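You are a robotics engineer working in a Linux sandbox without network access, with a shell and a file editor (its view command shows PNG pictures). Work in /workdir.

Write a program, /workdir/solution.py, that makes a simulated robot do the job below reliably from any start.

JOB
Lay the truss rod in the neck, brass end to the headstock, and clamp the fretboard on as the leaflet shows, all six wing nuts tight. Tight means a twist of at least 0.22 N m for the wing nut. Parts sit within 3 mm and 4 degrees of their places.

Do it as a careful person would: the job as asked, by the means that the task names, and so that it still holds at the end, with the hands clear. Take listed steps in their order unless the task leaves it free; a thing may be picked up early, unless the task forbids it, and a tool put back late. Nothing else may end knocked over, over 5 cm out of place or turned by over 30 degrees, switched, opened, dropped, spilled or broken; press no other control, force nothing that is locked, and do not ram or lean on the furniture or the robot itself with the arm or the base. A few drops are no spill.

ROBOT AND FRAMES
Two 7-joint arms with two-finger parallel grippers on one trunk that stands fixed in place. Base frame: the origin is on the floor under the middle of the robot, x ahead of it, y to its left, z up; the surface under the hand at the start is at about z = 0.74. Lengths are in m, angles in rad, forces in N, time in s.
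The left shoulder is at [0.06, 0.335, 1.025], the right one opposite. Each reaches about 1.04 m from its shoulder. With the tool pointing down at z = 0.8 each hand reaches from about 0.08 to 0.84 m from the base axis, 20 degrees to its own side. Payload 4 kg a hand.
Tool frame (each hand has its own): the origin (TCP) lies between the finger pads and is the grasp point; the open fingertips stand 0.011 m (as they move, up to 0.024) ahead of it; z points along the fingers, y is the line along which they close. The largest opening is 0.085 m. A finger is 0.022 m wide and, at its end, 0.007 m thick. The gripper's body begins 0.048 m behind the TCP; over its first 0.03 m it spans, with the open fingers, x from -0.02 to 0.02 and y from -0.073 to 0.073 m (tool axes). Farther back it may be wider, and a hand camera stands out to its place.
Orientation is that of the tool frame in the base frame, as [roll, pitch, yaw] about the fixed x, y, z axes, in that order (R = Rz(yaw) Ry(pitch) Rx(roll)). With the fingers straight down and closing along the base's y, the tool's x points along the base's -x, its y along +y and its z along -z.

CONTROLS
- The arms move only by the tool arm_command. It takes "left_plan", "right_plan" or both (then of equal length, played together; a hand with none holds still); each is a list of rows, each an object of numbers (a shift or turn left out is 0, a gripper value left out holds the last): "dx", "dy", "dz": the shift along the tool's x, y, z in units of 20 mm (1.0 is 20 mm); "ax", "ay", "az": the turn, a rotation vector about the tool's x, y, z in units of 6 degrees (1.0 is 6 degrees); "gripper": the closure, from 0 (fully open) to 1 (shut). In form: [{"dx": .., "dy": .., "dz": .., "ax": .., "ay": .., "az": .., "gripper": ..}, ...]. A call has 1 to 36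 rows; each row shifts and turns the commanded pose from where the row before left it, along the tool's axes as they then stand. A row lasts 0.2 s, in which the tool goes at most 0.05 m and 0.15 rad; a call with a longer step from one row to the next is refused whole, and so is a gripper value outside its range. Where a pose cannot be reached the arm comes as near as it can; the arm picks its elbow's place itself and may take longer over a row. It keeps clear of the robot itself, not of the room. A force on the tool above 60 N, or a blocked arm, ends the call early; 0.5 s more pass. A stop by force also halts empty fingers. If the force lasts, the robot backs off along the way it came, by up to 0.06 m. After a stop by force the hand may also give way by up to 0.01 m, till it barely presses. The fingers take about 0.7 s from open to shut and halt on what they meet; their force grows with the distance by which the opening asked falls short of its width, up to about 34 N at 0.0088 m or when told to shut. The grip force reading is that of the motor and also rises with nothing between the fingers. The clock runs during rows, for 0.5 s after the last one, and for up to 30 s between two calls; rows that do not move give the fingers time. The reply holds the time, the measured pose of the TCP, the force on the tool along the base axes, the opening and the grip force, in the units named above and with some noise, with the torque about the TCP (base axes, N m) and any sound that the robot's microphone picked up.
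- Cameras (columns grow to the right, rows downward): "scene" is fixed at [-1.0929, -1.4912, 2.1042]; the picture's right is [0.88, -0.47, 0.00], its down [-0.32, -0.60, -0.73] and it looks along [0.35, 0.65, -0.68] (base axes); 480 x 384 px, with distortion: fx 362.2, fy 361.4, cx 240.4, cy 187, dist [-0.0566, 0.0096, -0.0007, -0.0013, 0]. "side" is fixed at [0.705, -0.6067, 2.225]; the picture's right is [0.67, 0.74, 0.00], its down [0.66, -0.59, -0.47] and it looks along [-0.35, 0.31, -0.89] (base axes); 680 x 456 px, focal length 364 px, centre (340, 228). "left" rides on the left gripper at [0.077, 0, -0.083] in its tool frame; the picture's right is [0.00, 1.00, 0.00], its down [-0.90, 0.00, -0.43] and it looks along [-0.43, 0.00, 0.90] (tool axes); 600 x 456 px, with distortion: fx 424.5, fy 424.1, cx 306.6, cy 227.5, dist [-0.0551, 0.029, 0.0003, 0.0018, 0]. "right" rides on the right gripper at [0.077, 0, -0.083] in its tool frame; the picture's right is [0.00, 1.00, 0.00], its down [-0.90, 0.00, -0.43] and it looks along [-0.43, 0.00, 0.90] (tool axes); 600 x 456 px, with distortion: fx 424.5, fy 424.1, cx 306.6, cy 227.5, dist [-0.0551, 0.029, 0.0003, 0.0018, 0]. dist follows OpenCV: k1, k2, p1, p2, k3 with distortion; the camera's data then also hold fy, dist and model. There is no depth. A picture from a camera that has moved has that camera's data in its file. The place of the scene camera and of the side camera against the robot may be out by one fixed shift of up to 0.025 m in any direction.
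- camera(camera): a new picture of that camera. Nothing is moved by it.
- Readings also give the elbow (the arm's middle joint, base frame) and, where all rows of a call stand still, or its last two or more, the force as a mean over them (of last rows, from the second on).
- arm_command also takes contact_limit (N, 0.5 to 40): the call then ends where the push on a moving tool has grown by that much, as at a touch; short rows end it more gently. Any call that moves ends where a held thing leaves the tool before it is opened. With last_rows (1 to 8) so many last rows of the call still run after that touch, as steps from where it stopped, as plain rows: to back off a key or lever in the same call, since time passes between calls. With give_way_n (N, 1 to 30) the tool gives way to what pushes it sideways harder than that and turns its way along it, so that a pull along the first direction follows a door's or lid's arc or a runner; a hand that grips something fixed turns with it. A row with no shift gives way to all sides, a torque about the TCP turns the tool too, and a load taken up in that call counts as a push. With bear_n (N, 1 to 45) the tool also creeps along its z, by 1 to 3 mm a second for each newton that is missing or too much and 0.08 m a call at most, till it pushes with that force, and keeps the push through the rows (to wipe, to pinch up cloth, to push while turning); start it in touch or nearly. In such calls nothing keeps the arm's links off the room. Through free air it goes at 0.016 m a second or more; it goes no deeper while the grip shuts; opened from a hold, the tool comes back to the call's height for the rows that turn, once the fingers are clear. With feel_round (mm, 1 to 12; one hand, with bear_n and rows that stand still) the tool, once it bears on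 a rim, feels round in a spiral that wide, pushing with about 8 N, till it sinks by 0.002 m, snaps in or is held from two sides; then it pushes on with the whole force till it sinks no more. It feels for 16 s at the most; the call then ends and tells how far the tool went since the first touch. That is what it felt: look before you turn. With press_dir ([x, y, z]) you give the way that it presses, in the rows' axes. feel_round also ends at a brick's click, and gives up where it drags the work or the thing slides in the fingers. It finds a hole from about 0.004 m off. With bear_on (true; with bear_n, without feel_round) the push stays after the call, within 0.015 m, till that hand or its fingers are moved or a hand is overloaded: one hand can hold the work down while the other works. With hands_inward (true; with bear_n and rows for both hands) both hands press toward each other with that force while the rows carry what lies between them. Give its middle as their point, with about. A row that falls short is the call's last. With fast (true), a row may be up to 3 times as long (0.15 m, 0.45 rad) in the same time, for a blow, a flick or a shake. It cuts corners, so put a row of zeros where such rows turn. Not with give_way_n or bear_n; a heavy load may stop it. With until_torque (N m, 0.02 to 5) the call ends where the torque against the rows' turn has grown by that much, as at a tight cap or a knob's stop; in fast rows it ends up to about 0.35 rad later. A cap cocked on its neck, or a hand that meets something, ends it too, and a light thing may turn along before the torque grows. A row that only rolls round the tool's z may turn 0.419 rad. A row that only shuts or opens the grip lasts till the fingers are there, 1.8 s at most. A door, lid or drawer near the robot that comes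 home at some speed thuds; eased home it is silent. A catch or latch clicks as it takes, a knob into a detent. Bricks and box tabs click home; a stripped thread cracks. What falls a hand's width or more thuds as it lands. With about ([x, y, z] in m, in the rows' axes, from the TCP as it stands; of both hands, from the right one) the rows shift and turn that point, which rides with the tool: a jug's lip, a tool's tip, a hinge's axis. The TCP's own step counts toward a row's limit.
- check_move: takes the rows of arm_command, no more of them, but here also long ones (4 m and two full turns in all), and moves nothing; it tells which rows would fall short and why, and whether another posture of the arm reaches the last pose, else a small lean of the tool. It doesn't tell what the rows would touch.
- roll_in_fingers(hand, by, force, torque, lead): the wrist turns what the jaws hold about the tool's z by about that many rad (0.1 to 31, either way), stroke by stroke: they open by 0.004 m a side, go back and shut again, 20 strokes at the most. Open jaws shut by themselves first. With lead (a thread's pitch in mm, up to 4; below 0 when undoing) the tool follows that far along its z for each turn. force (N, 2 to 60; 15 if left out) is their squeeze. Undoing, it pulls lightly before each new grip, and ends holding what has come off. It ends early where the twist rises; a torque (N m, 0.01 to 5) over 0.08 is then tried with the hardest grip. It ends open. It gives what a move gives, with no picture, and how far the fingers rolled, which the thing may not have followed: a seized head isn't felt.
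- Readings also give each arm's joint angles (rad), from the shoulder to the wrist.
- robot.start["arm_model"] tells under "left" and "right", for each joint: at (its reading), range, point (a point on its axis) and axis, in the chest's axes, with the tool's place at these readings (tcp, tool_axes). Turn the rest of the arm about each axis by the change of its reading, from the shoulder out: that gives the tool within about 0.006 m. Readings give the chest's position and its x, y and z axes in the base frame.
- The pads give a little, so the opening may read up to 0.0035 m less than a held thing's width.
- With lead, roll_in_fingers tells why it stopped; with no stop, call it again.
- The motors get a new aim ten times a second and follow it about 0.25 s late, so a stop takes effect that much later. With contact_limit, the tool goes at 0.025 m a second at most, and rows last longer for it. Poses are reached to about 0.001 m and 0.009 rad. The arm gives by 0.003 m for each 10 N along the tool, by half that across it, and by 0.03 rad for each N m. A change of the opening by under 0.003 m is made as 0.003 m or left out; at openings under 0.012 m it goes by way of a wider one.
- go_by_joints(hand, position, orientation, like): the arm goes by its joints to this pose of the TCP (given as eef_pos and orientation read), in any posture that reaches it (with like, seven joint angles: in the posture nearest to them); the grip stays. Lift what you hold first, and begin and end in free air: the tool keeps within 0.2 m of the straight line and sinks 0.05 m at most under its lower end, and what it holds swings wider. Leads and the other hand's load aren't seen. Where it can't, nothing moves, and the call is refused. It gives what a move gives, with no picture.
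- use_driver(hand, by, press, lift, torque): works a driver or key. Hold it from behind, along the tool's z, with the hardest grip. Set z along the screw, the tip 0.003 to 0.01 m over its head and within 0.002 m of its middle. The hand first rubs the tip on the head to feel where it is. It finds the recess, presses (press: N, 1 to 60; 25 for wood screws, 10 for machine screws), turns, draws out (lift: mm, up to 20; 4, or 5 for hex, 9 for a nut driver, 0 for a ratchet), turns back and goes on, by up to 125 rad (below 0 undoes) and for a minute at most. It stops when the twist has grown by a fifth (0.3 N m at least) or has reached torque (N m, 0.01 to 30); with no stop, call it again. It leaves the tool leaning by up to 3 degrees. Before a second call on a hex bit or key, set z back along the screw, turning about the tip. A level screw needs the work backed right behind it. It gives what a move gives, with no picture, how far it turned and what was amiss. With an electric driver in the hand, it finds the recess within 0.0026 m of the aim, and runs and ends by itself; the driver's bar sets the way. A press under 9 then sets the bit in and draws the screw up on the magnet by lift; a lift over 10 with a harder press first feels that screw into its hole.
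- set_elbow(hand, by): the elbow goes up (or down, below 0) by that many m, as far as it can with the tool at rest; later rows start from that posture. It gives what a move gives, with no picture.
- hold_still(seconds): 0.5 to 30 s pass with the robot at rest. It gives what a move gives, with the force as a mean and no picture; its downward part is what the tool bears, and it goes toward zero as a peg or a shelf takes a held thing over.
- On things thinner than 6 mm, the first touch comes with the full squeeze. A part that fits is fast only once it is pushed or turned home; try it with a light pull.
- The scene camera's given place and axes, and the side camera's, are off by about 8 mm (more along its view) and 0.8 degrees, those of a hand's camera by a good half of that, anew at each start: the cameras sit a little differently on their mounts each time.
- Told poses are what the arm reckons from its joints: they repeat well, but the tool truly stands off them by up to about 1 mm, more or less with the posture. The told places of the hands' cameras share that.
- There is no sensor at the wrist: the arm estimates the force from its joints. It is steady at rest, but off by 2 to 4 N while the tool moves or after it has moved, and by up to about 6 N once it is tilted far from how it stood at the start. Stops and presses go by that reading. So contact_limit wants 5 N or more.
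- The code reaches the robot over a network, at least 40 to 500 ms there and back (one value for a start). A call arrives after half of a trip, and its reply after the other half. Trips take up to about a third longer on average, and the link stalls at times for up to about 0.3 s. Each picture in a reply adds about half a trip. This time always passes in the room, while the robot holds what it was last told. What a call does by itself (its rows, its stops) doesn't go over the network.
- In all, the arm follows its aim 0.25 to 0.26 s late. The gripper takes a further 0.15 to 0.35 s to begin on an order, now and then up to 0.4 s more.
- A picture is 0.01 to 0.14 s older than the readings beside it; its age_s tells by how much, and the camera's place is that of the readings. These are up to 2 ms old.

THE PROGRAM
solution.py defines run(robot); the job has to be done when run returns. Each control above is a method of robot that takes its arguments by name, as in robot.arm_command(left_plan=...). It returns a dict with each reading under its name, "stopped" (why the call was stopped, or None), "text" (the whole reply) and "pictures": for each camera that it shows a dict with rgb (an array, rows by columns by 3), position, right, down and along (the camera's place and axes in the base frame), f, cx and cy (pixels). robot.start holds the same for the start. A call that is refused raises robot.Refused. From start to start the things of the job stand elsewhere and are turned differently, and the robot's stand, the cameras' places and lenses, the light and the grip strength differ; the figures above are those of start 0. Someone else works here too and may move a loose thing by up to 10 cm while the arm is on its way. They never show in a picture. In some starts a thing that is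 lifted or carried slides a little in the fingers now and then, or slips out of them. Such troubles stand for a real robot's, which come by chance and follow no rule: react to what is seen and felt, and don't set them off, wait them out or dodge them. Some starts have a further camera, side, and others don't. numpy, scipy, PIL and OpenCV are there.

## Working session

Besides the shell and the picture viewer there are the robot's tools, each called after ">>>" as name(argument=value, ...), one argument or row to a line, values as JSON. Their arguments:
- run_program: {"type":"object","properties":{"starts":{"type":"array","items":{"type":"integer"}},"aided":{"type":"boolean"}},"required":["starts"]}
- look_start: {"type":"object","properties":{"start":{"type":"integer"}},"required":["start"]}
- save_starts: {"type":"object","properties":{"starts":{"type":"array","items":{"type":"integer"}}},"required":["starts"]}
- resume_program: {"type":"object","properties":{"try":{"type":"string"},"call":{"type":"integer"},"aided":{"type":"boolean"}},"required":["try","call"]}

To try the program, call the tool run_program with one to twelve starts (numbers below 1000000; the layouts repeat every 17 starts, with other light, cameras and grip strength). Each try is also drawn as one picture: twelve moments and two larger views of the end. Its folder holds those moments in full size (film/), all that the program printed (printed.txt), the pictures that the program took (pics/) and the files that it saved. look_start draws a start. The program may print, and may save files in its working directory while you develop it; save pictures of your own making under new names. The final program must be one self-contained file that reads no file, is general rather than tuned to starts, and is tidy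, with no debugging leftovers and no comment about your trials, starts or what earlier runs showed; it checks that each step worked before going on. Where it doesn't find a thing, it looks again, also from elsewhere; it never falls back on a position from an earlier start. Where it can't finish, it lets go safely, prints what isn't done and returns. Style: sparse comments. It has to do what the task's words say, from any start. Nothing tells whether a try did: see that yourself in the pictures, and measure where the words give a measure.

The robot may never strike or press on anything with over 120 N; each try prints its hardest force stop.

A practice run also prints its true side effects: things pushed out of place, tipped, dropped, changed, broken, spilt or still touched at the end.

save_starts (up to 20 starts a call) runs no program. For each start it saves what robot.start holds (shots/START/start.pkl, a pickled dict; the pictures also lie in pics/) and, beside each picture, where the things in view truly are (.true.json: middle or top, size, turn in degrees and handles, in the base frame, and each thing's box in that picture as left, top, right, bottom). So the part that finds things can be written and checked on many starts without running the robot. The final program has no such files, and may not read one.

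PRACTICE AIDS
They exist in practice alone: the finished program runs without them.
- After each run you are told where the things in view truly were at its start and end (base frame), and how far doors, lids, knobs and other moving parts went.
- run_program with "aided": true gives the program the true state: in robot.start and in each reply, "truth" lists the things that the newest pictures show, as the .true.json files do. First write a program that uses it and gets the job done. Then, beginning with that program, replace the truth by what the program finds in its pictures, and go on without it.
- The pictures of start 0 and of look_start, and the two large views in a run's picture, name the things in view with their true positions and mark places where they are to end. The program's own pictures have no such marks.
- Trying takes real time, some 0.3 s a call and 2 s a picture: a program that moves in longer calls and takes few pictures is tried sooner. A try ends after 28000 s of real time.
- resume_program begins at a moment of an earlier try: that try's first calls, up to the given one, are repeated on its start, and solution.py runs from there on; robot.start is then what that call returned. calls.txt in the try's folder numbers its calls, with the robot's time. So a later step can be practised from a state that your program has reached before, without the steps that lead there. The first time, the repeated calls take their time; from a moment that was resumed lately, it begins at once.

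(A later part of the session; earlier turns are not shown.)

```bash
cd /workdir && cat src/d_find.py
```

```text
# ---------------------------------------------------------------- finding things

class Tints:
    """Colours as logarithms against the bench's."""

    def __init__(self, image):
        r, g, b = np.moveaxis(np.log(image + 0.015), -1, 0)
        self.red, self.yellow, self.light = r - g, g - b, g


class Map(Tints):
    """Views laid flat on a level plane."""

    def __init__(self, views, z, blockers=(), area=None, step=2.0):
        self.step = step
        grid = np.meshgrid(np.arange(200, 1020, step), np.arange(-800, 800, step), z, indexing="ij")
        self.points = np.stack(grid, -1)[:, :, 0]
        shape = self.points.shape[:2]
        image, best = np.ones((*shape, 3), np.float32), np.zeros(shape)
        for view in views:
            uv = view.project(self.points.reshape(-1, 3)).reshape(*shape, 2)
            eye = view.camera[:3, 3]
            worth = (sample(view.free_mask(blockers), uv) > 0.99) * (eye[2] - z) / norm(self.points - eye) ** 3
            blur = 0.4 * step * view.focal[0] / (eye[2] - z)
            image[worth > best] = sample(cv2.GaussianBlur(view.image, (0, 0), blur), uv)[worth > best]
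            best = np.maximum(best, worth)
        super().__init__(image)
        self.seen = best > 0
        if area is not None:
            self.seen &= above(area, self.points)

    def match(self, likeness, outline, yaws, count=1, band=8.0):
        """The best places for an outline that is like that inside and unlike it in a band around, with their scores."""
        like = (likeness(self) * self.seen).astype(np.float32)
        half = int((norm(np.array(outline)).max() + band) / self.step) + 2

        def corners(yaw, middle):
            return [np.int32((np.array(outline) @ rot(Z * yaw)[:2, :2].T / self.step + middle)[:, ::-1] * 16)]

        def best_at(yaw):
            inside = cv2.fillPoly(np.zeros((2 * half + 1,) * 2, np.uint8), corners(yaw, half), 1, shift=4)
            around = (cv2.distanceTransform(1 - inside, cv2.DIST_L2, 3) <= band / self.step) - inside
            kernel = np.float32(inside / inside.sum() - 0.5 * around / around.sum())
            score = cv2.filter2D(like, -1, kernel, borderType=cv2.BORDER_CONSTANT)
            return float(score.max()), yaw, np.unravel_index(score.argmax(), score.shape)

        found = []
        for _ in range(count):
            score, yaw, cell = max(map(best_at, yaws))
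            found.append((flat(*self.points[cell], yaw), score))
            cv2.fillPoly(like, corners(yaw, cell), 0, shift=4)
        return found


def above(box, points):
    return box.distance(points * (1, 1, 0) + Z * box.pose[2, 3]) < 0


def bench_colour(views, bench):
    """The commonest colour in front of the robot."""
    points = np.array([(x, y, bench) for x in range(300, 900, 10) for y in range(-400, 400, 10)], float)
    colours = np.log(1.0 + np.concatenate([sample(v.rgb, v.project(points[v.sees(points)])[None])[0] for v in views]))
    spots = np.c_[np.diff(colours) / 0.04, colours[:, 1] / 0.15]
    near = norm(spots[::20, None] - spots) < 1
    return np.exp(colours[near[near.sum(1).argmax()]].mean(0)).astype(np.float32)


def ramp(values, none, full):
    return np.clip((values - none) / (full - none), 0, 1)


def neck_like(m):
    return ramp(m.red, 0.1, 0.18) * ramp(m.red, 0.5, 0.4) * ramp(m.light, -0.85, -0.6) * ramp(m.yellow, -0.02, 0.04)


def bench_like(m):
    return ramp(np.abs(m.red), 0.1, 0.06) * ramp(np.abs(m.yellow), 0.14, 0.08) * ramp(m.light, -0.6, -0.45)


def paper_like(m):
    return ramp(m.yellow, -0.06, -0.14) * ramp(m.light, -0.5, -0.2)


def rod_like(m):
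    return ramp(m.yellow, -0.15, -0.45) * ramp(m.red, -0.05, -0.25)


def fretboard_like(m):
    return ramp(m.light, -0.5, -0.75) * ramp(m.red, 0.05, 0.12) * ramp(m.red, 0.5, 0.4) * ramp(m.yellow, 0.08, 0.02)


def caul_like(m):
    around = cv2.GaussianBlur(np.clip(m.light, -0.3, 0.3), (0, 0), 40 / m.step)
    return bench_like(m) * ramp(m.light - around, -0.1, 0.2)


def board_like(m):
    return ramp(m.red, 0.05, 0.11) * ramp(m.red, 0.3, 0.25) * ramp(m.light, -0.15, -0.3) * ramp(m.yellow, -0.08, -0.03)


def bar_like(m):
    return ramp(m.red, 0.4, 0.6)


def steel_like(m):
    return ramp(m.yellow, -0.07, -0.17) * ramp(m.red, -0.35, -0.25) * ramp(m.red, 0.1, 0.0)


def brass_like(m):
    return ramp(m.yellow, 0.35, 0.55) * ramp(m.red, 0.5, 0.4)


def find_bench(views, z):
    """The bench's top as a box."""
    m = Map(views, z, step=4.0)
    labels, _ = ndimage.label(ndimage.binary_opening((bench_like(m) > 0.5) & m.seen, iterations=2))
    points = m.points[labels == np.bincount(labels.ravel())[1:].argmax() + 1]
    return Box(points.min(0) - Z * 100, points.max(0))


def find_jig(views, z):
    m = Map(views, z + NECK_TOP)
    side = [(-235, 28), (235, 21), (273, 38), (387, 38), (417, 12)]
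    body = side + [(x, -y) for x, y in side[::-1]]
    pose, score = m.match(neck_like, body, np.pi / 2 + np.arange(-12, 12.1, 1.5) * DEG)[0]
    return pose if score > 0.3 else None


def find_leaflet(views, bench):
    """The pose of the leaflet's lower edge."""
    m = Map(views, bench.corners()[-1, 2], area=bench)
    pose, score = m.match(paper_like, rectangle(-210, 210, 10), np.pi / 2 + np.arange(-30, 31) * DEG)[0]
    return pose @ frame((0, 11, 0)) if score > 0.5 else None


def find_patches(views, likeness, z, areas, blockers, bench):
    """Where patches of some colour and of an area in that range lie on the bench, the best seen first."""
    found = []
    for view in views:
        free = view.free_mask(blockers)
        like = likeness(Tints(cv2.GaussianBlur(view.image, (0, 0), 0.8))) * free > 0.5
        _, _, stats, middles = cv2.connectedComponentsWithStats(np.uint8(ndimage.binary_closing(like)))
        for (left, top, wide, high, pixels), uv in zip(stats[1:], middles[1:]):
            point = view.on_level(uv, z)
            way = view.camera[:3, 3] - point
            scale = norm(way) / view.focal[0]
            sized = areas[0] < pixels * scale ** 2 < areas[1] and max(wide, high) * scale < 75
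            if sized and above(bench.grown(-6), point):
                whole = free[max(top - 2, 0):top + high + 2, max(left - 2, 0):left + wide + 2].all()
                found.append((norm(way) / unit(way)[2] ** 2 * (1 if whole else 3), point))
    points = []
    for _, point in sorted(found, key=lambda item: item[0]):
        if all(norm(point - other) > 20 for other in points):
            points.append(point)
    return points


def nut_maps(view, blockers):
    """+1 where a view shows bare steel and -1 where not, and twice the direction of its edges as cosine and sine."""
    image = cv2.GaussianBlur(view.image, (0, 0), 0.8)
    down, right = np.gradient(np.log(image + 0.15), axis=(0, 1))
    strength = (down ** 2 + right ** 2).mean(2) + 0.012 ** 2
    steel = (2 * steel_like(Tints(image)) - 1) * view.free_mask(blockers)
    return np.dstack([steel, (down ** 2 - right ** 2).mean(2) / strength, -2 * (down * right).mean(2) / strength])


def nut_scores(view, maps, places, axes):
    """How well nut poses explain a picture's steel and edges. Faces that mirror the bench do not look like steel."""
    sight = np.einsum("ni,nij->nj", unit(view.camera[:3, 3] - places), axes).astype(np.float32)
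    middle, edges = places.mean(0), NUT_EDGES
    per_mm = (view.project(middle + np.eye(3)) - view.project(middle - np.eye(3))) / 2
    slopes = np.float32(axes.transpose(0, 2, 1) @ per_mm)
    origins, normals = np.float32(view.project(places)[:, None]), NUT_NORMALS[::3]
    facing = sight @ normals.T
    upward = 2 * facing * (axes[:, 2] @ normals.T) - (sight * axes[:, 2]).sum(1)[:, None]
    steel = sample(maps[..., 0], origins + NUT_POINTS[::3] @ slopes) * np.maximum(facing, 0) * ramp(upward, -0.25, 0.15)
    front, behind = sight @ edges.face.T, sight @ edges.beyond.T
    u, v = np.moveaxis(np.float32(edges.along) @ slopes, -1, 0)
    cosine, sine = np.moveaxis(sample(maps[..., 1:], origins + np.float32(edges.point) @ slopes), -1, 0)
    along = (cosine * (u * u - v * v) + sine * 2 * u * v) / (u * u + v * v + 1)
    return steel.sum(1) + (along * np.where(edges.outline, front * behind < 0, front > 0.1)).sum(1)


# The ways in which a nut rests, as roll and tilt in degrees.
NUT_LIES = [[(0, 90), (-20, 90), (20, 90)], [(0, 0), (0, 180)], [(0, 120), (0, 120), (0, 145), (0, 70)]]


def search_nut(views, maps, point, floors, lies, chance):
    """Search a wing nut's poses about a point, beginning with those lies. Returns the best."""
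    count = 6000
    angles = np.c_[chance.choice(lies, count) + chance.normal(size=(count, 2)) * 3, chance.uniform(0, 360, count)]
    turns = Rotation.from_euler("zxz", angles, degrees=True)
    middles = point + chance.normal(size=(count, 3)) * 3.5
    middles[:, 2] = chance.choice(floors, count) - (turns.as_matrix()[:, 2] @ (NUT.cloud - Z * 10).T).min(1)
    for generation in range(14):
        width, axes = 0.75 ** generation, turns.as_matrix()
        places = middles - 10 * axes[:, :, 2]
        scores = sum(nut_scores(view, cv2.GaussianBlur(seen, (0, 0), 0.7 + 2.3 * width), places, axes)
                     for view, seen in zip(views, maps))
        lowest = places[:, 2] + (axes[:, 2] @ NUT.cloud.T).min(1)
        order = np.argsort(2 * np.maximum(np.abs(lowest[:, None] - floors).min(1) - 1, 0) - scores / len(views))
        pose = frame(places[order[0]], axes[order[0]])
        parents = np.repeat(order[:max(10, int(150 * width))], 10 if generation < 5 else 20)
        steps = chance.normal(size=(len(parents), 6)) * width * (np.diff(parents, prepend=-1) == 0)[:, None]
        turns, middles = Rotation.from_rotvec(0.2 * steps[:, 3:]) * turns[parents], middles[parents] + 2 * steps[:, :3]
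    return pose


def afloat(pose, floors):
    """How far a nut is above or below the nearest of the heights on which it may rest."""
    return min(carry(pose, NUT_POINTS)[:, 2].min() - 0.2 - floors, key=abs)


def rested(pose, floors, within):
    """A nut's pose with the errors taken out that it can't have if it stands or lies on something level."""
    axes, axis = pose[:3, :3], pose[:3, 2]
    for target in (Z, -Z, axis * (1, 1, 0)):
        if angle_between(axis, target) < within:
            axes = swing(axis, target) @ axes
    pose = frame(carry(pose, Z * 12) - 12 * axes[:, 2], axes)
    return shifted(pose, -Z * 0.7 * afloat(pose, floors)) if abs(afloat(pose, floors)) < 3 else pose


def find_wings(views, pose, blockers=()):
    """A standing nut turned to where its wings show best. The agreement is blind to wings that are seen edge on."""
    axes = np.array([pose[:3, :3] @ rot(Z * yaw * DEG) for yaw in range(0, 180, 2)])
    places = np.tile(pose[:3, 3], (len(axes), 1))
    scores = sum(nut_scores(view, nut_maps(view, blockers), places, axes) for view in views)
    return frame(pose[:3, 3], axes[scores.argmax()])


def fit_nut(views, point, floors, blockers=()):
    """The pose of a wing nut near a point, and the agreement of its edges."""
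    fits, chance, maps = [], np.random.default_rng(0), [nut_maps(view, blockers) for view in views]
    for _ in range(2):
        for lies in NUT_LIES:
            found = search_nut(views, maps, point, floors, lies, chance)
            for start in (found, rested(found, floors, 25 * DEG)):
                pose, share = refine(views, NUT_EDGES, start, (1, 1, 1, 0.1, 0.1, 0.1), reaches=(4, 3, 2))
                fits.append((pose, share - 0.05 * max(abs(afloat(pose, floors)) - 1.5, 0)))
        pose, share = best(fits)
        if share > 0.72:
            break
    score = np.mean([nut_scores(view, seen, pose[None, :3, 3], pose[None, :3, :3]) for view, seen in zip(views, maps)])
    pose = rested(pose, floors, 8 * DEG)
    return find_wings(views, pose, blockers) if abs(pose[2, 2]) > 0.99 else pose, share * ramp(score, 30, 50)


def fit_pin(views, expected, floors, blockers, cover):
    """The pose of a pin that is where it is expected, or stands or lies near by, and the agreement of its edges."""
    maps = [cv2.dilate(brass_like(Tints(cv2.GaussianBlur(view.image, (0, 0), 1.2))) * view.free_mask(blockers), None)
            for view in views]
    offsets = np.mgrid[-PIN_RANGE:PIN_RANGE:2, -PIN_RANGE:PIN_RANGE:2].reshape(2, -1).T
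    spots, axis = carry(expected, -Z * 15)[:2] + offsets, np.linspace(-Z * 2, -Z * 28, 7)

    def brass(points):
        return np.mean([sample(seen, view.project(points)).mean(1) for view, seen in zip(views, maps)], 0)

    def likeliest(lies, count):
        found = []
        for floor, lie in itertools.product(floors, lies):
            places = np.c_[spots, np.full(len(spots), floor)]
            scores = brass(places[:, None] + carry(lie, axis)) - norm(offsets) / 400
            found.append((scores.max(), shifted(lie, places[scores.argmax()])))
        return [pose for _, pose in sorted(found, key=lambda item: -item[0])[:count]]

    def fit(start, span, propped=False):
        middle, lying = frame(carry(start, -Z * 15)), abs(start[2, 2]) < 0.99
        start = search(views, PIN.edges, start, (span, span, 0, 0, 0, 0.12 * lying), cover, middle)
        spread = (2, 2, 3, 0.15, 0.15, 0.15) if propped else (1, 1, 0, 0, 0, 0.1) if lying else (1, 1, 0.7, 0, 0, 0)
        pose, share = refine(views, PIN.edges, start, spread, cover, about=middle)
        return pose, share * ramp(brass(carry(pose, axis)[None])[0], 0.2, 0.4) - 0.1 * propped

    fits = [fit(expected, 6)]
    if fits[0][1] < 0.6:
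        lies = [flat(0, 0, 2.5, yaw * DEG) @ PIN_LYING for yaw in range(0, 180, 10)]
        lying = likeliest(lies, 5)
        fits += [fit(start, 3) for start in likeliest([frame(Z * 30)], 3) + lying]
        slants = [frame(-Z * 15, rot(Y * angle)) @ frame(Z * 15) for angle in both_ways((20, 45))]
        fits += [fit(start @ slant, 3, True) for start in lying[:3] for slant in slants]
    return best(fits)


# For each flat part: how many there are, its colour, its outline, and the heights at which its top may lie.
FLAT_LOOKS = [(BOARD, 1, board_like, rectangle(-85, 85, 70), (9,)),
              (ROD, 1, rod_like, rectangle(-196, 196, 3.5), (9, 30, 52)),
              (FRETBOARD, 1, fretboard_like, TAPER, (23, 6, 40, 60)),
              (CAUL, 1, caul_like, rectangle(-220, 220, 25), (24, 50, 82)),
              (BAR, 3, bar_like, rectangle(-62, 62, 12.5), (12, 36, 60, 95))]
# For each small part: how many there are, its colour, its height, and the area that it covers in a picture.
SMALL_LOOKS = [(NUT, 6, steel_like, 11, (100, 900)), (PIN, 2, brass_like, 30, (15, 260))]


def either_way(pose):
    return pose, pose @ flat(0, 0, 0, np.pi)


def fit_flat(views, part, pose, along, across, turn, blockers=()):
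    pose = search(views, part.edges, pose, (along, across, 0, 0, 0, turn), blockers)
    if part.long:
        pose = search(views, part.edges, pose, (25, 0, 0, 0, 0, 0), blockers)
    return refine(views, part.edges, pose, (3, 3, 0.7, 0.002, 0.0007, 0.03), blockers)


def fit_askew(views, part, pose, blockers=()):
    """Fit a part that may have come to lie on something else."""
    fits, lever = [fit_flat(views, part, pose, 8, 8, 2 * DEG, blockers)], norm(part.cloud).max()
    for rise, (roll, tip) in itertools.product((-10, 0, 10), ((0, -12), (0, 0), (0, 12), (-0.35, 0), (0.35, 0))):
        start = pose @ frame(Z * rise, rot((roll, tip / lever, 0)))
        start = search(views, part.edges, start, (8, 8, 0, 0, 0, 6 / lever), blockers)
        if part.long:
            start = search(views, part.edges, start, (25, 0, 0, 0, 0, 0), blockers)
        spread = 3, 3, 5, 0.03 + abs(roll) / 3, 6 / lever, 3 / lever
        found, share = refine(views, part.edges, start, spread, blockers, (8, 5, 3, 2))
        fits.append((found, share - 0.08 - abs(roll) / 5))
    return best(fits)


def find_flat(views, maps, part, likeness, outline, yaw, count):
    """Poses of flat parts. They mostly lie along the jig, and level at the first map's height."""
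    found, span = [], (10, 6, (1.5 if part.long else 4) * DEG)
    sweeps = ([np.arange(-10, 11)] if part.long else []) + [np.arange(-90, 90, 1.5 if part.long else 4)]
    for (rank, level), turns in ((item, turns) for item in enumerate(maps) for turns in sweeps):
        for start, score in level.match(likeness, outline, yaw + turns * DEG, count + 1):
            if score < 0.25 or any(norm(start[:2, 3] - other[:2, 3]) < 18 for other in found):
                continue
            pose, share = best(fit_flat(views, part, way, *span) for way in either_way(start))
            if share < part.proof and rank:
                pose, share = best(fit_askew(views, part, way) for way in either_way(start))
            if share > max(part.proof, 0.5) and all(norm(pose[:2, 3] - other[:2, 3]) > 15 for other in found):
                found.append(pose)
            if len(found) == count:
                return found
    return found
```

```bash
cd /workdir && cat src/e_arm.py src/f_cell.py
```

```text
# ---------------------------------------------------------------- the arms

UPPER_ARM, FOREARM, WRIST = 420.8, 314.3, 309.5
OPEN = 85.0
PLAIN_POSTURE = [0, 0.15, 0, 1.9, 0, 0.25, 0]


def hand_axes(camera_side, lean=0.0, toward=None):
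    """Fingers down with the camera on the side of that heading, then leaning toward that or another heading."""
    toward = camera_side if toward is None else toward
    return rot(np.array([np.sin(toward), -np.cos(toward), 0]) * lean) @ rot(Z * (camera_side + np.pi)) @ DOWN


def lean_of(pose):
    return angle_between(pose[:3, 2], -Z)


def straightened(pose):
    return frame(pose[:3, 3], swing(pose[:3, 2], -Z) @ pose[:3, :3])


class Arm:
    """One arm with its hand and camera. Told poses are the robot's own reckoning, all others are calibrated."""

    def __init__(self, cell, name):
        self.cell, self.name = cell, name
        self.side = 1 if name == "left" else -1
        self.shoulder = np.array([60.0, 335 * self.side, 1025])
        self.base, self.mount = np.eye(4), MOUNT
        self.bench_colour = np.float32([165, 146, 117])
        self.offset = np.array(cell.readings["pictures"][name]["position"]) * 1000 - (self.told @ MOUNT)[:3, 3]
        self.told_aim, self.moves = self.told, 0
        self.adrift = False  # feeling round may leave the robot's own aim some mm from the tool
        self.load, self.in_hand, self.origin = None, None, None
        self.asked = None

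    def reading(self, what):
        return np.array(self.cell.readings[f"{self.name}_{what}"], float)

    @property
    def told(self):
        axes = Rotation.from_euler("xyz", self.reading("orientation")).as_matrix()
        return frame(self.reading("eef_pos") * 1000, axes)

    @property
    def tool(self):
        return self.base @ self.told

    @property
    def aim(self):
        return self.base @ self.told_aim

    @property
    def opening(self):
        return float(self.reading("width")) * 1000

    @property
    def torque(self):
        return self.reading("ft_torque")[2]

    @property
    def boxes(self):
        return [box.placed(self.tool) for box in finger_boxes(self.opening) + HAND_BODY]

    @property
    def contorted(self):
        """Whether shoulder or wrist has swung round into a posture in which it soon meets its stop."""
        joints = self.reading("joint angles")
        return np.abs(joints[0:5:2]).max() > 2 or joints[5] < -0.6

    def clouds(self, opening):
        """Points on the hand and on what it holds."""
        return hand_clouds(round(opening)) + ([carry(self.in_hand, self.load.part.cloud)] if self.load else [])

    def bearing(self, point):
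        return np.arctan2(*(point - self.shoulder)[1::-1])

    def level_heading(self, pose):
        return heading(straightened(pose))

    def twist(self, pose):
        """About where the last joint stands in this pose."""
        return wrap(-self.side * (self.level_heading(pose) - self.bearing(pose[:3, 3] - WRIST * pose[:3, 2])))

    def stretch(self, pose):
        return norm(pose[:3, 3] - WRIST * pose[:3, 2] - self.shoulder)

    def reaches(self, pose, slack=0.0):
        """With a slack of 1 right up to the joints' ends."""
        wrist = pose[:3, 3] - WRIST * pose[:3, 2]
        span = norm(wrist - self.shoulder)
        if not 290 - 30 * slack < span < 724 + 9 * slack or wrist[0] < 190 - 50 * slack or wrist[2] < 850 - 20 * slack:
            return False
        if abs(self.twist(pose)) > 2.75 + 0.4 * slack:
            return False
        along = unit(wrist - self.shoulder)
        part = (UPPER_ARM ** 2 - FOREARM ** 2 + span ** 2) / (2 * span)
        elbow = self.shoulder + along * part + unit(Z - along * along[2]) * np.sqrt(max(UPPER_ARM ** 2 - part ** 2, 0))
        # Where the upper arm stands upright, the shoulder may swing round.
        forward = (elbow - self.shoulder) @ unit(along * (1, 1, 0))
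        return forward > 70 - 50 * slack and angle_between(wrist - elbow, pose[:3, 2]) < 1.9 + 0.12 * slack

    def raised(self, pose, z):
        """The pose at that height or above, drawn in or out as far as the arm's reach demands."""
        pose = shifted(pose, Z * max(0, z - pose[2, 3]))
        inward = unit((self.shoulder - pose[:3, 3] + WRIST * pose[:3, 2]) * (1, 1, 0))
        options = [shifted(pose, inward * far) for far in sorted(range(-100, 200, 10), key=abs)]
        return next((option for option in options if self.reaches(option, 0.6)), pose)

    def strain(self, pose):
        stretch = self.stretch(pose)
        return 0.06 * self.twist(pose) ** 2 + max(stretch - 680, 0) / 100 + max(400 - stretch, 0) / 200 + stretch / 2000

    def rows(self, poses):
        steps = [inv(before) @ pose for before, pose in zip([self.aim, *poses], poses)]
        names = "dx", "dy", "dz", "ax", "ay", "az"
        return [dict(zip(names, np.r_[step[:3, 3] / 20, rotvec(step) / (6 * DEG)].tolist())) for step in steps]

    def can_follow(self, poses):
        some = poses[::-int(np.ceil(len(poses) / 36))][::-1]
        self.cell.call("check_move", **{f"{self.name}_plan": self.rows(some)})
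        return "short" not in self.cell.readings["text"]

    def play(self, poses, opening=None, **options):
        """Send poses as rows. Returns why the motion ended early, or None."""
        for first in range(0, len(poses), 36):
            some = poses[first:first + 36]
            rows = self.rows(some)
            for row, asked in zip(rows, np.broadcast_to(opening, len(poses))[first:]):
                if asked is not None and asked != self.asked:
                    self.asked, row["gripper"] = asked, float(1 - asked / OPEN)
            stopped = self.cell.call("arm_command", **{f"{self.name}_plan": rows}, **options)
            self.told_aim = inv(self.base) @ some[-1]
            if self.load:
                self.load.pose = self.tool @ self.in_hand
            lag = difference(self.told, self.told_aim)
            pressed = "bear_n" in options
            if not (stopped or pressed or self.adrift) and (norm(lag[:3]) > 8 or norm(lag[3:]) > 4 * DEG):
                stopped = "the arm fell short"
            if stopped or pressed:
                self.told_aim, self.moves, self.asked = self.told, 0, None
                self.adrift = not stopped and "feel_round" in options
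            if stopped and self.load and "left the tool" in stopped:
                name, self.load = self.load.part.name, None
                raise Trouble(f"the {name} slipped out of the fingers")
            if stopped:
                return stopped
        return None

    def line(self, start, goal, step=40.0, turn=0.13):
        """Poses along a straight, eased way. The hand turns the way round that its last joint allows."""
        twist = self.twist(start)
        if np.array_equal(start, self.aim):
            joint = self.reading("joint angles")[6]
            twist = joint + wrap(twist - joint) if abs(twist) > 2.4 else twist
        bearings = [self.bearing(pose[:3, 3] - WRIST * pose[:3, 2]) for pose in (start, goal)]
        first = self.level_heading(start)
        spin = wrap(bearings[1] - bearings[0]) - self.side * (self.twist(goal) - twist)
        leans = [rotvec(swing(-Z, pose[:3, 2])) for pose in (start, goal)]
        rows = max(norm(goal[:3, 3] - start[:3, 3]) / step, (abs(spin) + norm(leans[1] - leans[0])) / turn)
        pace = np.ones(max(int(np.ceil(rows)), 1))
        pace = np.r_[0.5, pace, 0.5] if rows > 1.5 else pace
        return [frame(start[:3, 3] + (goal[:3, 3] - start[:3, 3]) * s,
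                      rot(leans[0] + (leans[1] - leans[0]) * s) @ hand_axes(first + spin * s))
                for s in np.cumsum(pace) / pace.sum()]

    def route(self, goals, **pace):
        poses = [self.aim]
        for goal in goals:
            poses += self.line(poses[-1], goal, **pace)
        return poses[1:]

    def move(self, *goals, opening=None, **pace):
        """Through free air."""
        stopped = self.play(self.route(goals, **pace), opening)
        if stopped:
            raise Trouble(f"the {self.name} hand was stopped on its way: {stopped}")
        self.moves += 1
        trust = 1 if self.adrift else 1 / min(self.moves + 1, 7)
        self.told_aim, self.adrift = nudged(self.told_aim, difference(self.told, self.told_aim) * trust), False

    def take_posture(self, pose, joints):
        told = inv(self.base) @ pose
        self.cell.call("go_by_joints", hand=self.name, position=(told[:3, 3] / 1000).tolist(),
                       orientation=Rotation.from_matrix(told[:3, :3]).as_euler("xyz").tolist(), like=joints)
        self.told_aim, self.moves = self.told, 0

    def square_up(self, goal):
        """The motors turn the hand in steps: try aims near the goal till one leaves it true about the vertical."""
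        for k in range(8):
            if abs(difference(self.tool, goal)[5]) < 0.1 * DEG:
                break
            turn = np.array([np.cos(2.4 * k), np.sin(2.4 * k), 0.5 * np.cos(1.5 * k)]) * 0.35 * DEG
            self.play([nudged(goal, np.r_[0, 0, 0, turn])] * 2)

    def slide(self, shifts, **options):
        """Through these shifts from where the tool is aimed."""
        return self.play([shifted(self.aim, shift) for shift in shifts], **options)

    def turning(self, angle, pace=0.39, centre=None):
        """Poses that turn the hand clockwise, as seen from above, about its own z or a parallel line through centre."""
        count = int(np.ceil(abs(angle) / pace))
        pivot = self.aim if centre is None else frame(centre, self.aim[:3, :3])
        return [pivot @ flat(0, 0, 0, angle * (k + 1) / count) @ inv(pivot) @ self.aim for k in range(count)]

    def jaws(self, opening):
        self.play([self.aim] * 2, opening)

    def feel(self, way, limit=6.0, step=1.0):
        """Go that way until something is touched. Returns how far the tool went."""
        start, count = self.tool[:3, 3], int(np.ceil(norm(way) / step))
        self.slide([way * (k + 1) / count for k in range(count)], contact_limit=limit)
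        return (self.tool[:3, 3] - start) @ unit(way)

    def feel_round(self, width, force=8.0):
        """Bear down and feel for a hole. Returns how far the tool sank."""
        start = self.tool[2, 3]
        self.play([self.aim] * 2, bear_n=force, feel_round=width, press_dir=(-self.aim[2, :3]).tolist())
        return start - self.tool[2, 3]

    def look(self):
        return View(self, self.cell.picture(self.name))

    def view_poses(self, target, distance, twists, slants):
        """Poses in reach from which the camera looks at target; a slant of 0 is straight down."""
        target = np.asarray(target, float)
        for slant, twist in itertools.product(slants, twists):
            axes = hand_axes(self.bearing(target) - self.side * twist, 25.5 * DEG - slant)
            pose = frame(target - axes @ (MOUNT[:3, 3] + MOUNT[:3, 2] * distance), axes)
            if self.reaches(pose):
                yield pose


# ---------------------------------------------------------------- the work cell

# Spots that the left hand's camera looks at to cover its half of the bench: x, y, distance and slant.
SURVEYS = [[(690, 300, 530, 0), (380, 300, 530, 0.4)],
           [(400, 130, 430, 0.35), (760, 130, 430, 0.2), (760, 460, 430, 0.2), (400, 460, 430, 0.35)]]


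class Cell:
    """The robot and what it knows of the bench."""

    def __init__(self, robot):
        self.robot, self.readings = robot, dict(robot.start)
        self.left, self.right = Arm(self, "left"), Arm(self, "right")
        self.arms = (self.left, self.right)
        self.level, self.bench, self.jig, self.leaflet = 740.0, None, None, []
        self.fixtures, self.things, self.surveys = [], [], itertools.cycle(SURVEYS)

    def call(self, control, **arguments):
        try:
            reply = getattr(self.robot, control)(**arguments)
        except self.robot.Refused as refusal:
            raise Trouble(f"{control} was refused: {refusal}") from refusal
        self.readings.update(reply)
        return reply["stopped"]

    def picture(self, camera):
        return self.robot.camera(camera=camera)["pictures"][camera]

    def nearest(self, point):
        return min(self.arms, key=lambda arm: norm(point - arm.shoulder))

    def loose(self, part):
        return [thing for thing in self.things if thing.part is part and not thing.fitted]

    def fitted(self, part):
        return [thing for thing in self.things if thing.part is part and thing.fitted]

    def boxes(self, skip=()):
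        skip = [*skip, *(arm.load for arm in self.arms)]
        return self.fixtures + [box for thing in self.things if thing not in skip for box in thing.boxes]

    def other_brass(self):
        """What might be taken for a loose pin."""
        ends = [BRASS_END.placed(thing.pose) for thing in self.things if thing.part is ROD]
        return self.leaflet + ends + [box for pin in self.fitted(PIN) for box in pin.boxes]

    def obstacles(self, arm, skip=()):
        """All that stands in an arm's way, the other hand included."""
        other = self.arms[arm is self.left]
        held = other.load.boxes if other.load else []
        return Obstacles(self.boxes(skip) + [box.grown(12) for box in other.boxes] + held)

    def ways(self, arm, goal):
        """Ways to a pose, the lowest first."""
        yield [goal]
        start = arm.aim
        for z, straighten in itertools.product((max(start[2, 3], goal[2, 3]), 850, 905, 950, 1020), range(3)):
            up = arm.raised(straightened(start) if straighten else start, z)
            over = arm.raised(straightened(goal) if straighten > 1 else goal, z)
            middle = arm.line(up, over, step=10)
            middle = middle[len(middle) // 2]
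            yield [up, over, goal]
            for x in (660, 560):
                if middle[0, 3] > x:
                    yield [up, shifted(middle, X * (x - middle[0, 3])), over, goal]

    def way(self, arm, goal, opening=0):
        """The lowest free way to a pose, or None."""
        obstacles, clouds = self.obstacles(arm), arm.clouds(max(arm.opening, opening))
        need = min(14, obstacles.gap(clouds, arm.aim), obstacles.gap(clouds, goal)) - 0.5
        for slack in (0.7, 1.2):
            for way in self.ways(arm, goal):
                poses = arm.route(way, step=15, turn=0.1)
                within = [arm.reaches(pose, slack) for pose in poses]
                if not arm.reaches(arm.aim, slack):
                    within = within[within.index(True):] if any(within[:20]) else within
                if all(within) and all(obstacles.gap(clouds, pose) > need for pose in poses):
                    return way
        return None

    def unwind(self, arm):
        """Bring an arm back into its plain posture, by way of a pose with shoulder and wrist nearly straight."""
        place = (633, 335 * arm.side, 1090)
        way = self.way(arm, frame(place, hand_axes(arm.level_heading(arm.aim), 48 * DEG, 0)))
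        if way:
            arm.play(arm.route(way))
        if arm.tool[2, 3] > 980:
            with contextlib.suppress(Trouble):
                arm.take_posture(frame(place, hand_axes(0, 48 * DEG)), PLAIN_POSTURE)

    def approach(self, arm, goals, opening=None):
        """Go to the first of the goals that there is a free way to. Returns whether there was one."""
        long_load = arm.load and arm.load.part.long
        for unwind, options in zip((arm.contorted and not arm.load, not long_load), itertools.tee(goals)):
            barred = []
            for goal in options:
                if len(barred) > 7:
                    break
                if any(norm(difference(goal, other) * (1, 1, 1, 150, 150, 150)) < 60 for other in barred):
                    continue
                if unwind and not barred:
                    self.unwind(arm)
                way = self.way(arm, goal, opening or 0)
                if way and arm.can_follow(arm.route(way)):
                    arm.move(*way, opening=opening, **(dict(step=22, turn=0.06) if long_load else {}))
                    return True
                barred.append(goal)
        return False

    def travel(self, arm, goal, opening=None):
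        if not self.approach(arm, [goal], opening):
            raise Trouble(f"the {arm.name} hand has no free way")

    def park(self, arm):
        rest = frame((430, 560 * arm.side, 990), hand_axes(0.5 * arm.side))
        if norm(arm.aim[:3, 3] - rest[:3, 3]) > 20:
            self.travel(arm, rest)

    def clear_for(self, arm):
        """Take the other hand out of the way, unless it holds something."""
        other = self.arms[arm is self.left]
        if not other.load:
            self.park(other)

    def inspect(self, arm, point, distance=180.0, slants=(0.1,), skip=(), across=np.zeros(3), seen=()):
        """Pictures of a point from different sides, at about these slants, added to those already seen."""
        self.clear_for(arm)
        obstacles, other = self.obstacles(arm), self.arms[arm is self.left]
        blockers = [box for box in self.boxes(skip) if box.distance(point + Z * 8) > 3]
        blockers += [box for box in other.boxes if box.distance(point) > 15]
        poses = [pose for far in (distance, distance + 60, distance + 130)
                 for pose in arm.view_poses(point, far, np.arange(-2.4, 2.5, 0.4), np.arange(-0.45, 1.25, 0.15))]
        views = list(seen)

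        def suits(pose):
            hidden = any(box.hides((pose @ MOUNT)[:3, 3], point[None] + Z * 8, 3)[0] for box in blockers)
            return not hidden and obstacles.gap(hand_clouds(OPEN), pose) > 20

        for slant in slants:
            def cost(pose):
                way = (pose @ MOUNT)[:3, 3] - point
                alike = sum(angle_between(way, view.camera[:3, 3] - point) < 0.5 for view in views)
                effort = 5 * abs(arm.twist(pose) - arm.twist(arm.aim)) + 12 * lean_of(pose)
                astray = abs(angle_between(way, Z) - slant) + 2 * abs(unit(way) @ across)
                return effort + 60 * astray + 0.4 * norm(way) + 100 * alike

            if self.approach(arm, filter(suits, sorted(poses, key=cost)), OPEN):
                views.append(arm.look())
        return views

    def survey(self):
        views, spots = [], next(self.surveys)
        for arm in self.arms:
            self.clear_for(arm)
            for x, y, distance, slant in spots:
                slants = slant + np.array([0, -0.1, 0.1, -0.2, 0.2])
                if self.approach(arm, arm.view_poses((x, y * arm.side, self.level), distance, (0,), slants), OPEN):
                    views.append(arm.look())
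        if len({view.arm for view in views}) < 2:
            raise Trouble("the bench can't be looked over")
        return views

    def set_up(self):
        """Find the jig and the room around it, and calibrate the hands' cameras on it."""
        self.fixtures = [Box((200, -900, 0), (1100, 900, self.level + 110))]
        for arm in self.arms:
            arm.base, arm.mount = np.eye(4), MOUNT
        views = self.survey()
        for arm in self.arms:
            arm.bench_colour = bench_colour([view for view in views if view.arm is arm], self.level)
        self.jig = find_jig(views, self.level)
        if self.jig is None:
            raise Trouble("the neck in its jig is not to be seen")
        self.calibrate([view for arm in self.arms[::-1] for view in self.calibration_views(arm)])
        self.bench = find_bench(views, self.level)
        leaflet = find_leaflet(views, self.bench)
        self.leaflet = [] if leaflet is None else [box.placed(leaflet) for box in LEAFLET_BOXES]
        wall = Box((self.bench.corners()[-1, 0], -1000, 600), (1300, 1000, 2000))
        self.fixtures = [Box((200, -1000, 600), (1300, 1000, self.level)), wall, *self.leaflet,
                         *(box.placed(self.jig) for box in JIG_BOXES + STUD_BOXES)]
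        self.take_stock(views)
        self.fixtures += [box.placed(thing.pose) for thing in self.loose(FRETBOARD) for box in REST_BOXES]

    def calibration_views(self, arm):
        self.clear_for(arm)
        ends = carry(self.jig, [(-190, 0, 0), (205, 0, 0)])
        spots = [p for p in np.linspace(*ends, 20) if norm((p - arm.shoulder)[:2]) < 630] or [ends[int(arm.side > 0)]]
        outer, inner = (spots[-1], spots[0]) if arm is self.left else (spots[0], spots[-1])
        looks = [(outer, 200, 1.7, 0.45), (inner, 230, 1.2, 0.2), (inner, 200, 0, 0),
                 (outer, 330, 0, 0.45), (outer, 200, -0.6, 0.1), (outer, 220, -1.8, 0.45)]
        views = []
        for target, distance, twist, slant in looks:
            poses = arm.view_poses(target, distance, (twist, twist / 2), (slant, 0.2, 0))
            if self.approach(arm, (shifted(pose, Z * max(0, self.level + 150 - pose[2, 3])) for pose in poses)):
                views.append(arm.look())
        return views

    def calibrate(self, views):
        """Fit the cameras' mounts, the arms' places and the jig to pictures of the neck and of the fingers."""
        for _ in range(3):
            starts = [search([view], NECK, self.jig, (24, 16, 0, 0, 0, 0.026)) for view in views]
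            fits = [(view, *refine([view], NECK, start, (5, 5, 5, 0.01, 0.01, 0.02)))
                    for view, start in zip(views, starts)]
            changes = [difference(pose, self.jig) for _, pose, share in fits if share > 0.7] or [np.zeros(6)]
            self.jig = nudged(self.jig, np.median(changes, 0) * (1, 1, 0, 0, 0, 1))
            if len(changes) == len(views):
                break
        first, middle = self.jig, frame(self.jig[:3, 3])
        spread = 2 * [5, 5, 5, 0.01, 0.01, 0.01, 0.4, 0.4, 0.4, 0.001, 0.001, 0.001] + [10, 10, 0.3, 2e-4, 2e-4, 0.03]

        def apply(x):
            for arm, own in zip(self.arms, x[:24].reshape(2, 12)):
                arm.mount, arm.base = nudged(MOUNT, own[:6]), nudged(middle, own[6:]) @ inv(middle)
            self.jig = nudged(first, x[24:])

        def misses(x):
            apply(x)
            return np.concatenate([t.misses(self.jig) for t in neck] + [t.misses(None) for t in fingers])

        neck = [trace for view, pose, share in fits if share > 0.7 for trace in traces([view], NECK, pose, 2)]
        fingers, x = [], np.zeros(30)
        for scale, reach in ((3, 5), (1.2, 3), (0.7, 2), (0.5, 2)):
            if min(sum(trace.view.arm is arm for trace in neck) for arm in self.arms) < 3:
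                raise Trouble("the neck is not seen clearly")
            weights = np.concatenate([t.weight for t in neck] + [0.3 * t.weight for t in fingers])
            x = solve(misses, weights, spread, scale, x, 2)
            apply(x)
            neck, fingers = traces(views, NECK, self.jig, reach), traces(views, FINGERS, None, 3 * reach)
        if agreement(neck, self.jig) < 0.7:
            raise Trouble("the cameras' pictures of the neck do not agree")
        self.level = self.jig[2, 3] - NECK_TOP

    def take_stock(self, views):
        """Find all loose things anew. Pins, and flat parts that aren't found, stay listed where they were last seen."""
        before, self.things = self.things, [thing for thing in self.things if thing.fitted]
        for part, count, likeness, outline, heights in FLAT_LOOKS:
            hidden = self.leaflet + [box for thing in self.fitted(part) for box in thing.boxes]
            count -= len(self.fitted(part))
            maps = (Map(views, self.level + height, hidden, self.bench) for height in heights)
            found = find_flat(views, maps, part, likeness, outline, heading(self.jig), count) if count else []
            missed = [thing.pose for thing in before if thing.part is part and not thing.fitted
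                      and all(norm(thing.pose[:2, 3] - pose[:2, 3]) > 20 for pose in found)]
            self.things += [Thing(part, pose) for pose in (found + missed)[:count]]
        hidden = self.leaflet + [box.grown(6).placed(self.jig) for box in STUD_BOXES]
        if len(self.fitted(PIN)) < 2:
            known = [pin for pin in before if pin.part is PIN and not pin.fitted and (pin.taken or not pin.vague)]
            for pin in known:
                pin.vague = pin.taken
            in_holder = [Thing(PIN, board.pose @ frame(top)) for board in self.loose(BOARD) for top in BOARD_PINS]
            self.things += known or in_holder
        accounted = [thing for thing in self.things if thing.fitted or thing.part in (ROD, PIN)]
        hidden += [box.grown(2) for thing in accounted for box in thing.boxes]
        for part, count, likeness, height, areas in SMALL_LOOKS:
            if len(self.fitted(part)) < count and (before or part is NUT):
                points = find_patches(views, likeness, self.level + height, areas, hidden, self.bench)
                self.things += [Thing(part, frame(point - part.cloud.mean(0)), vague=True) for point in points]
```

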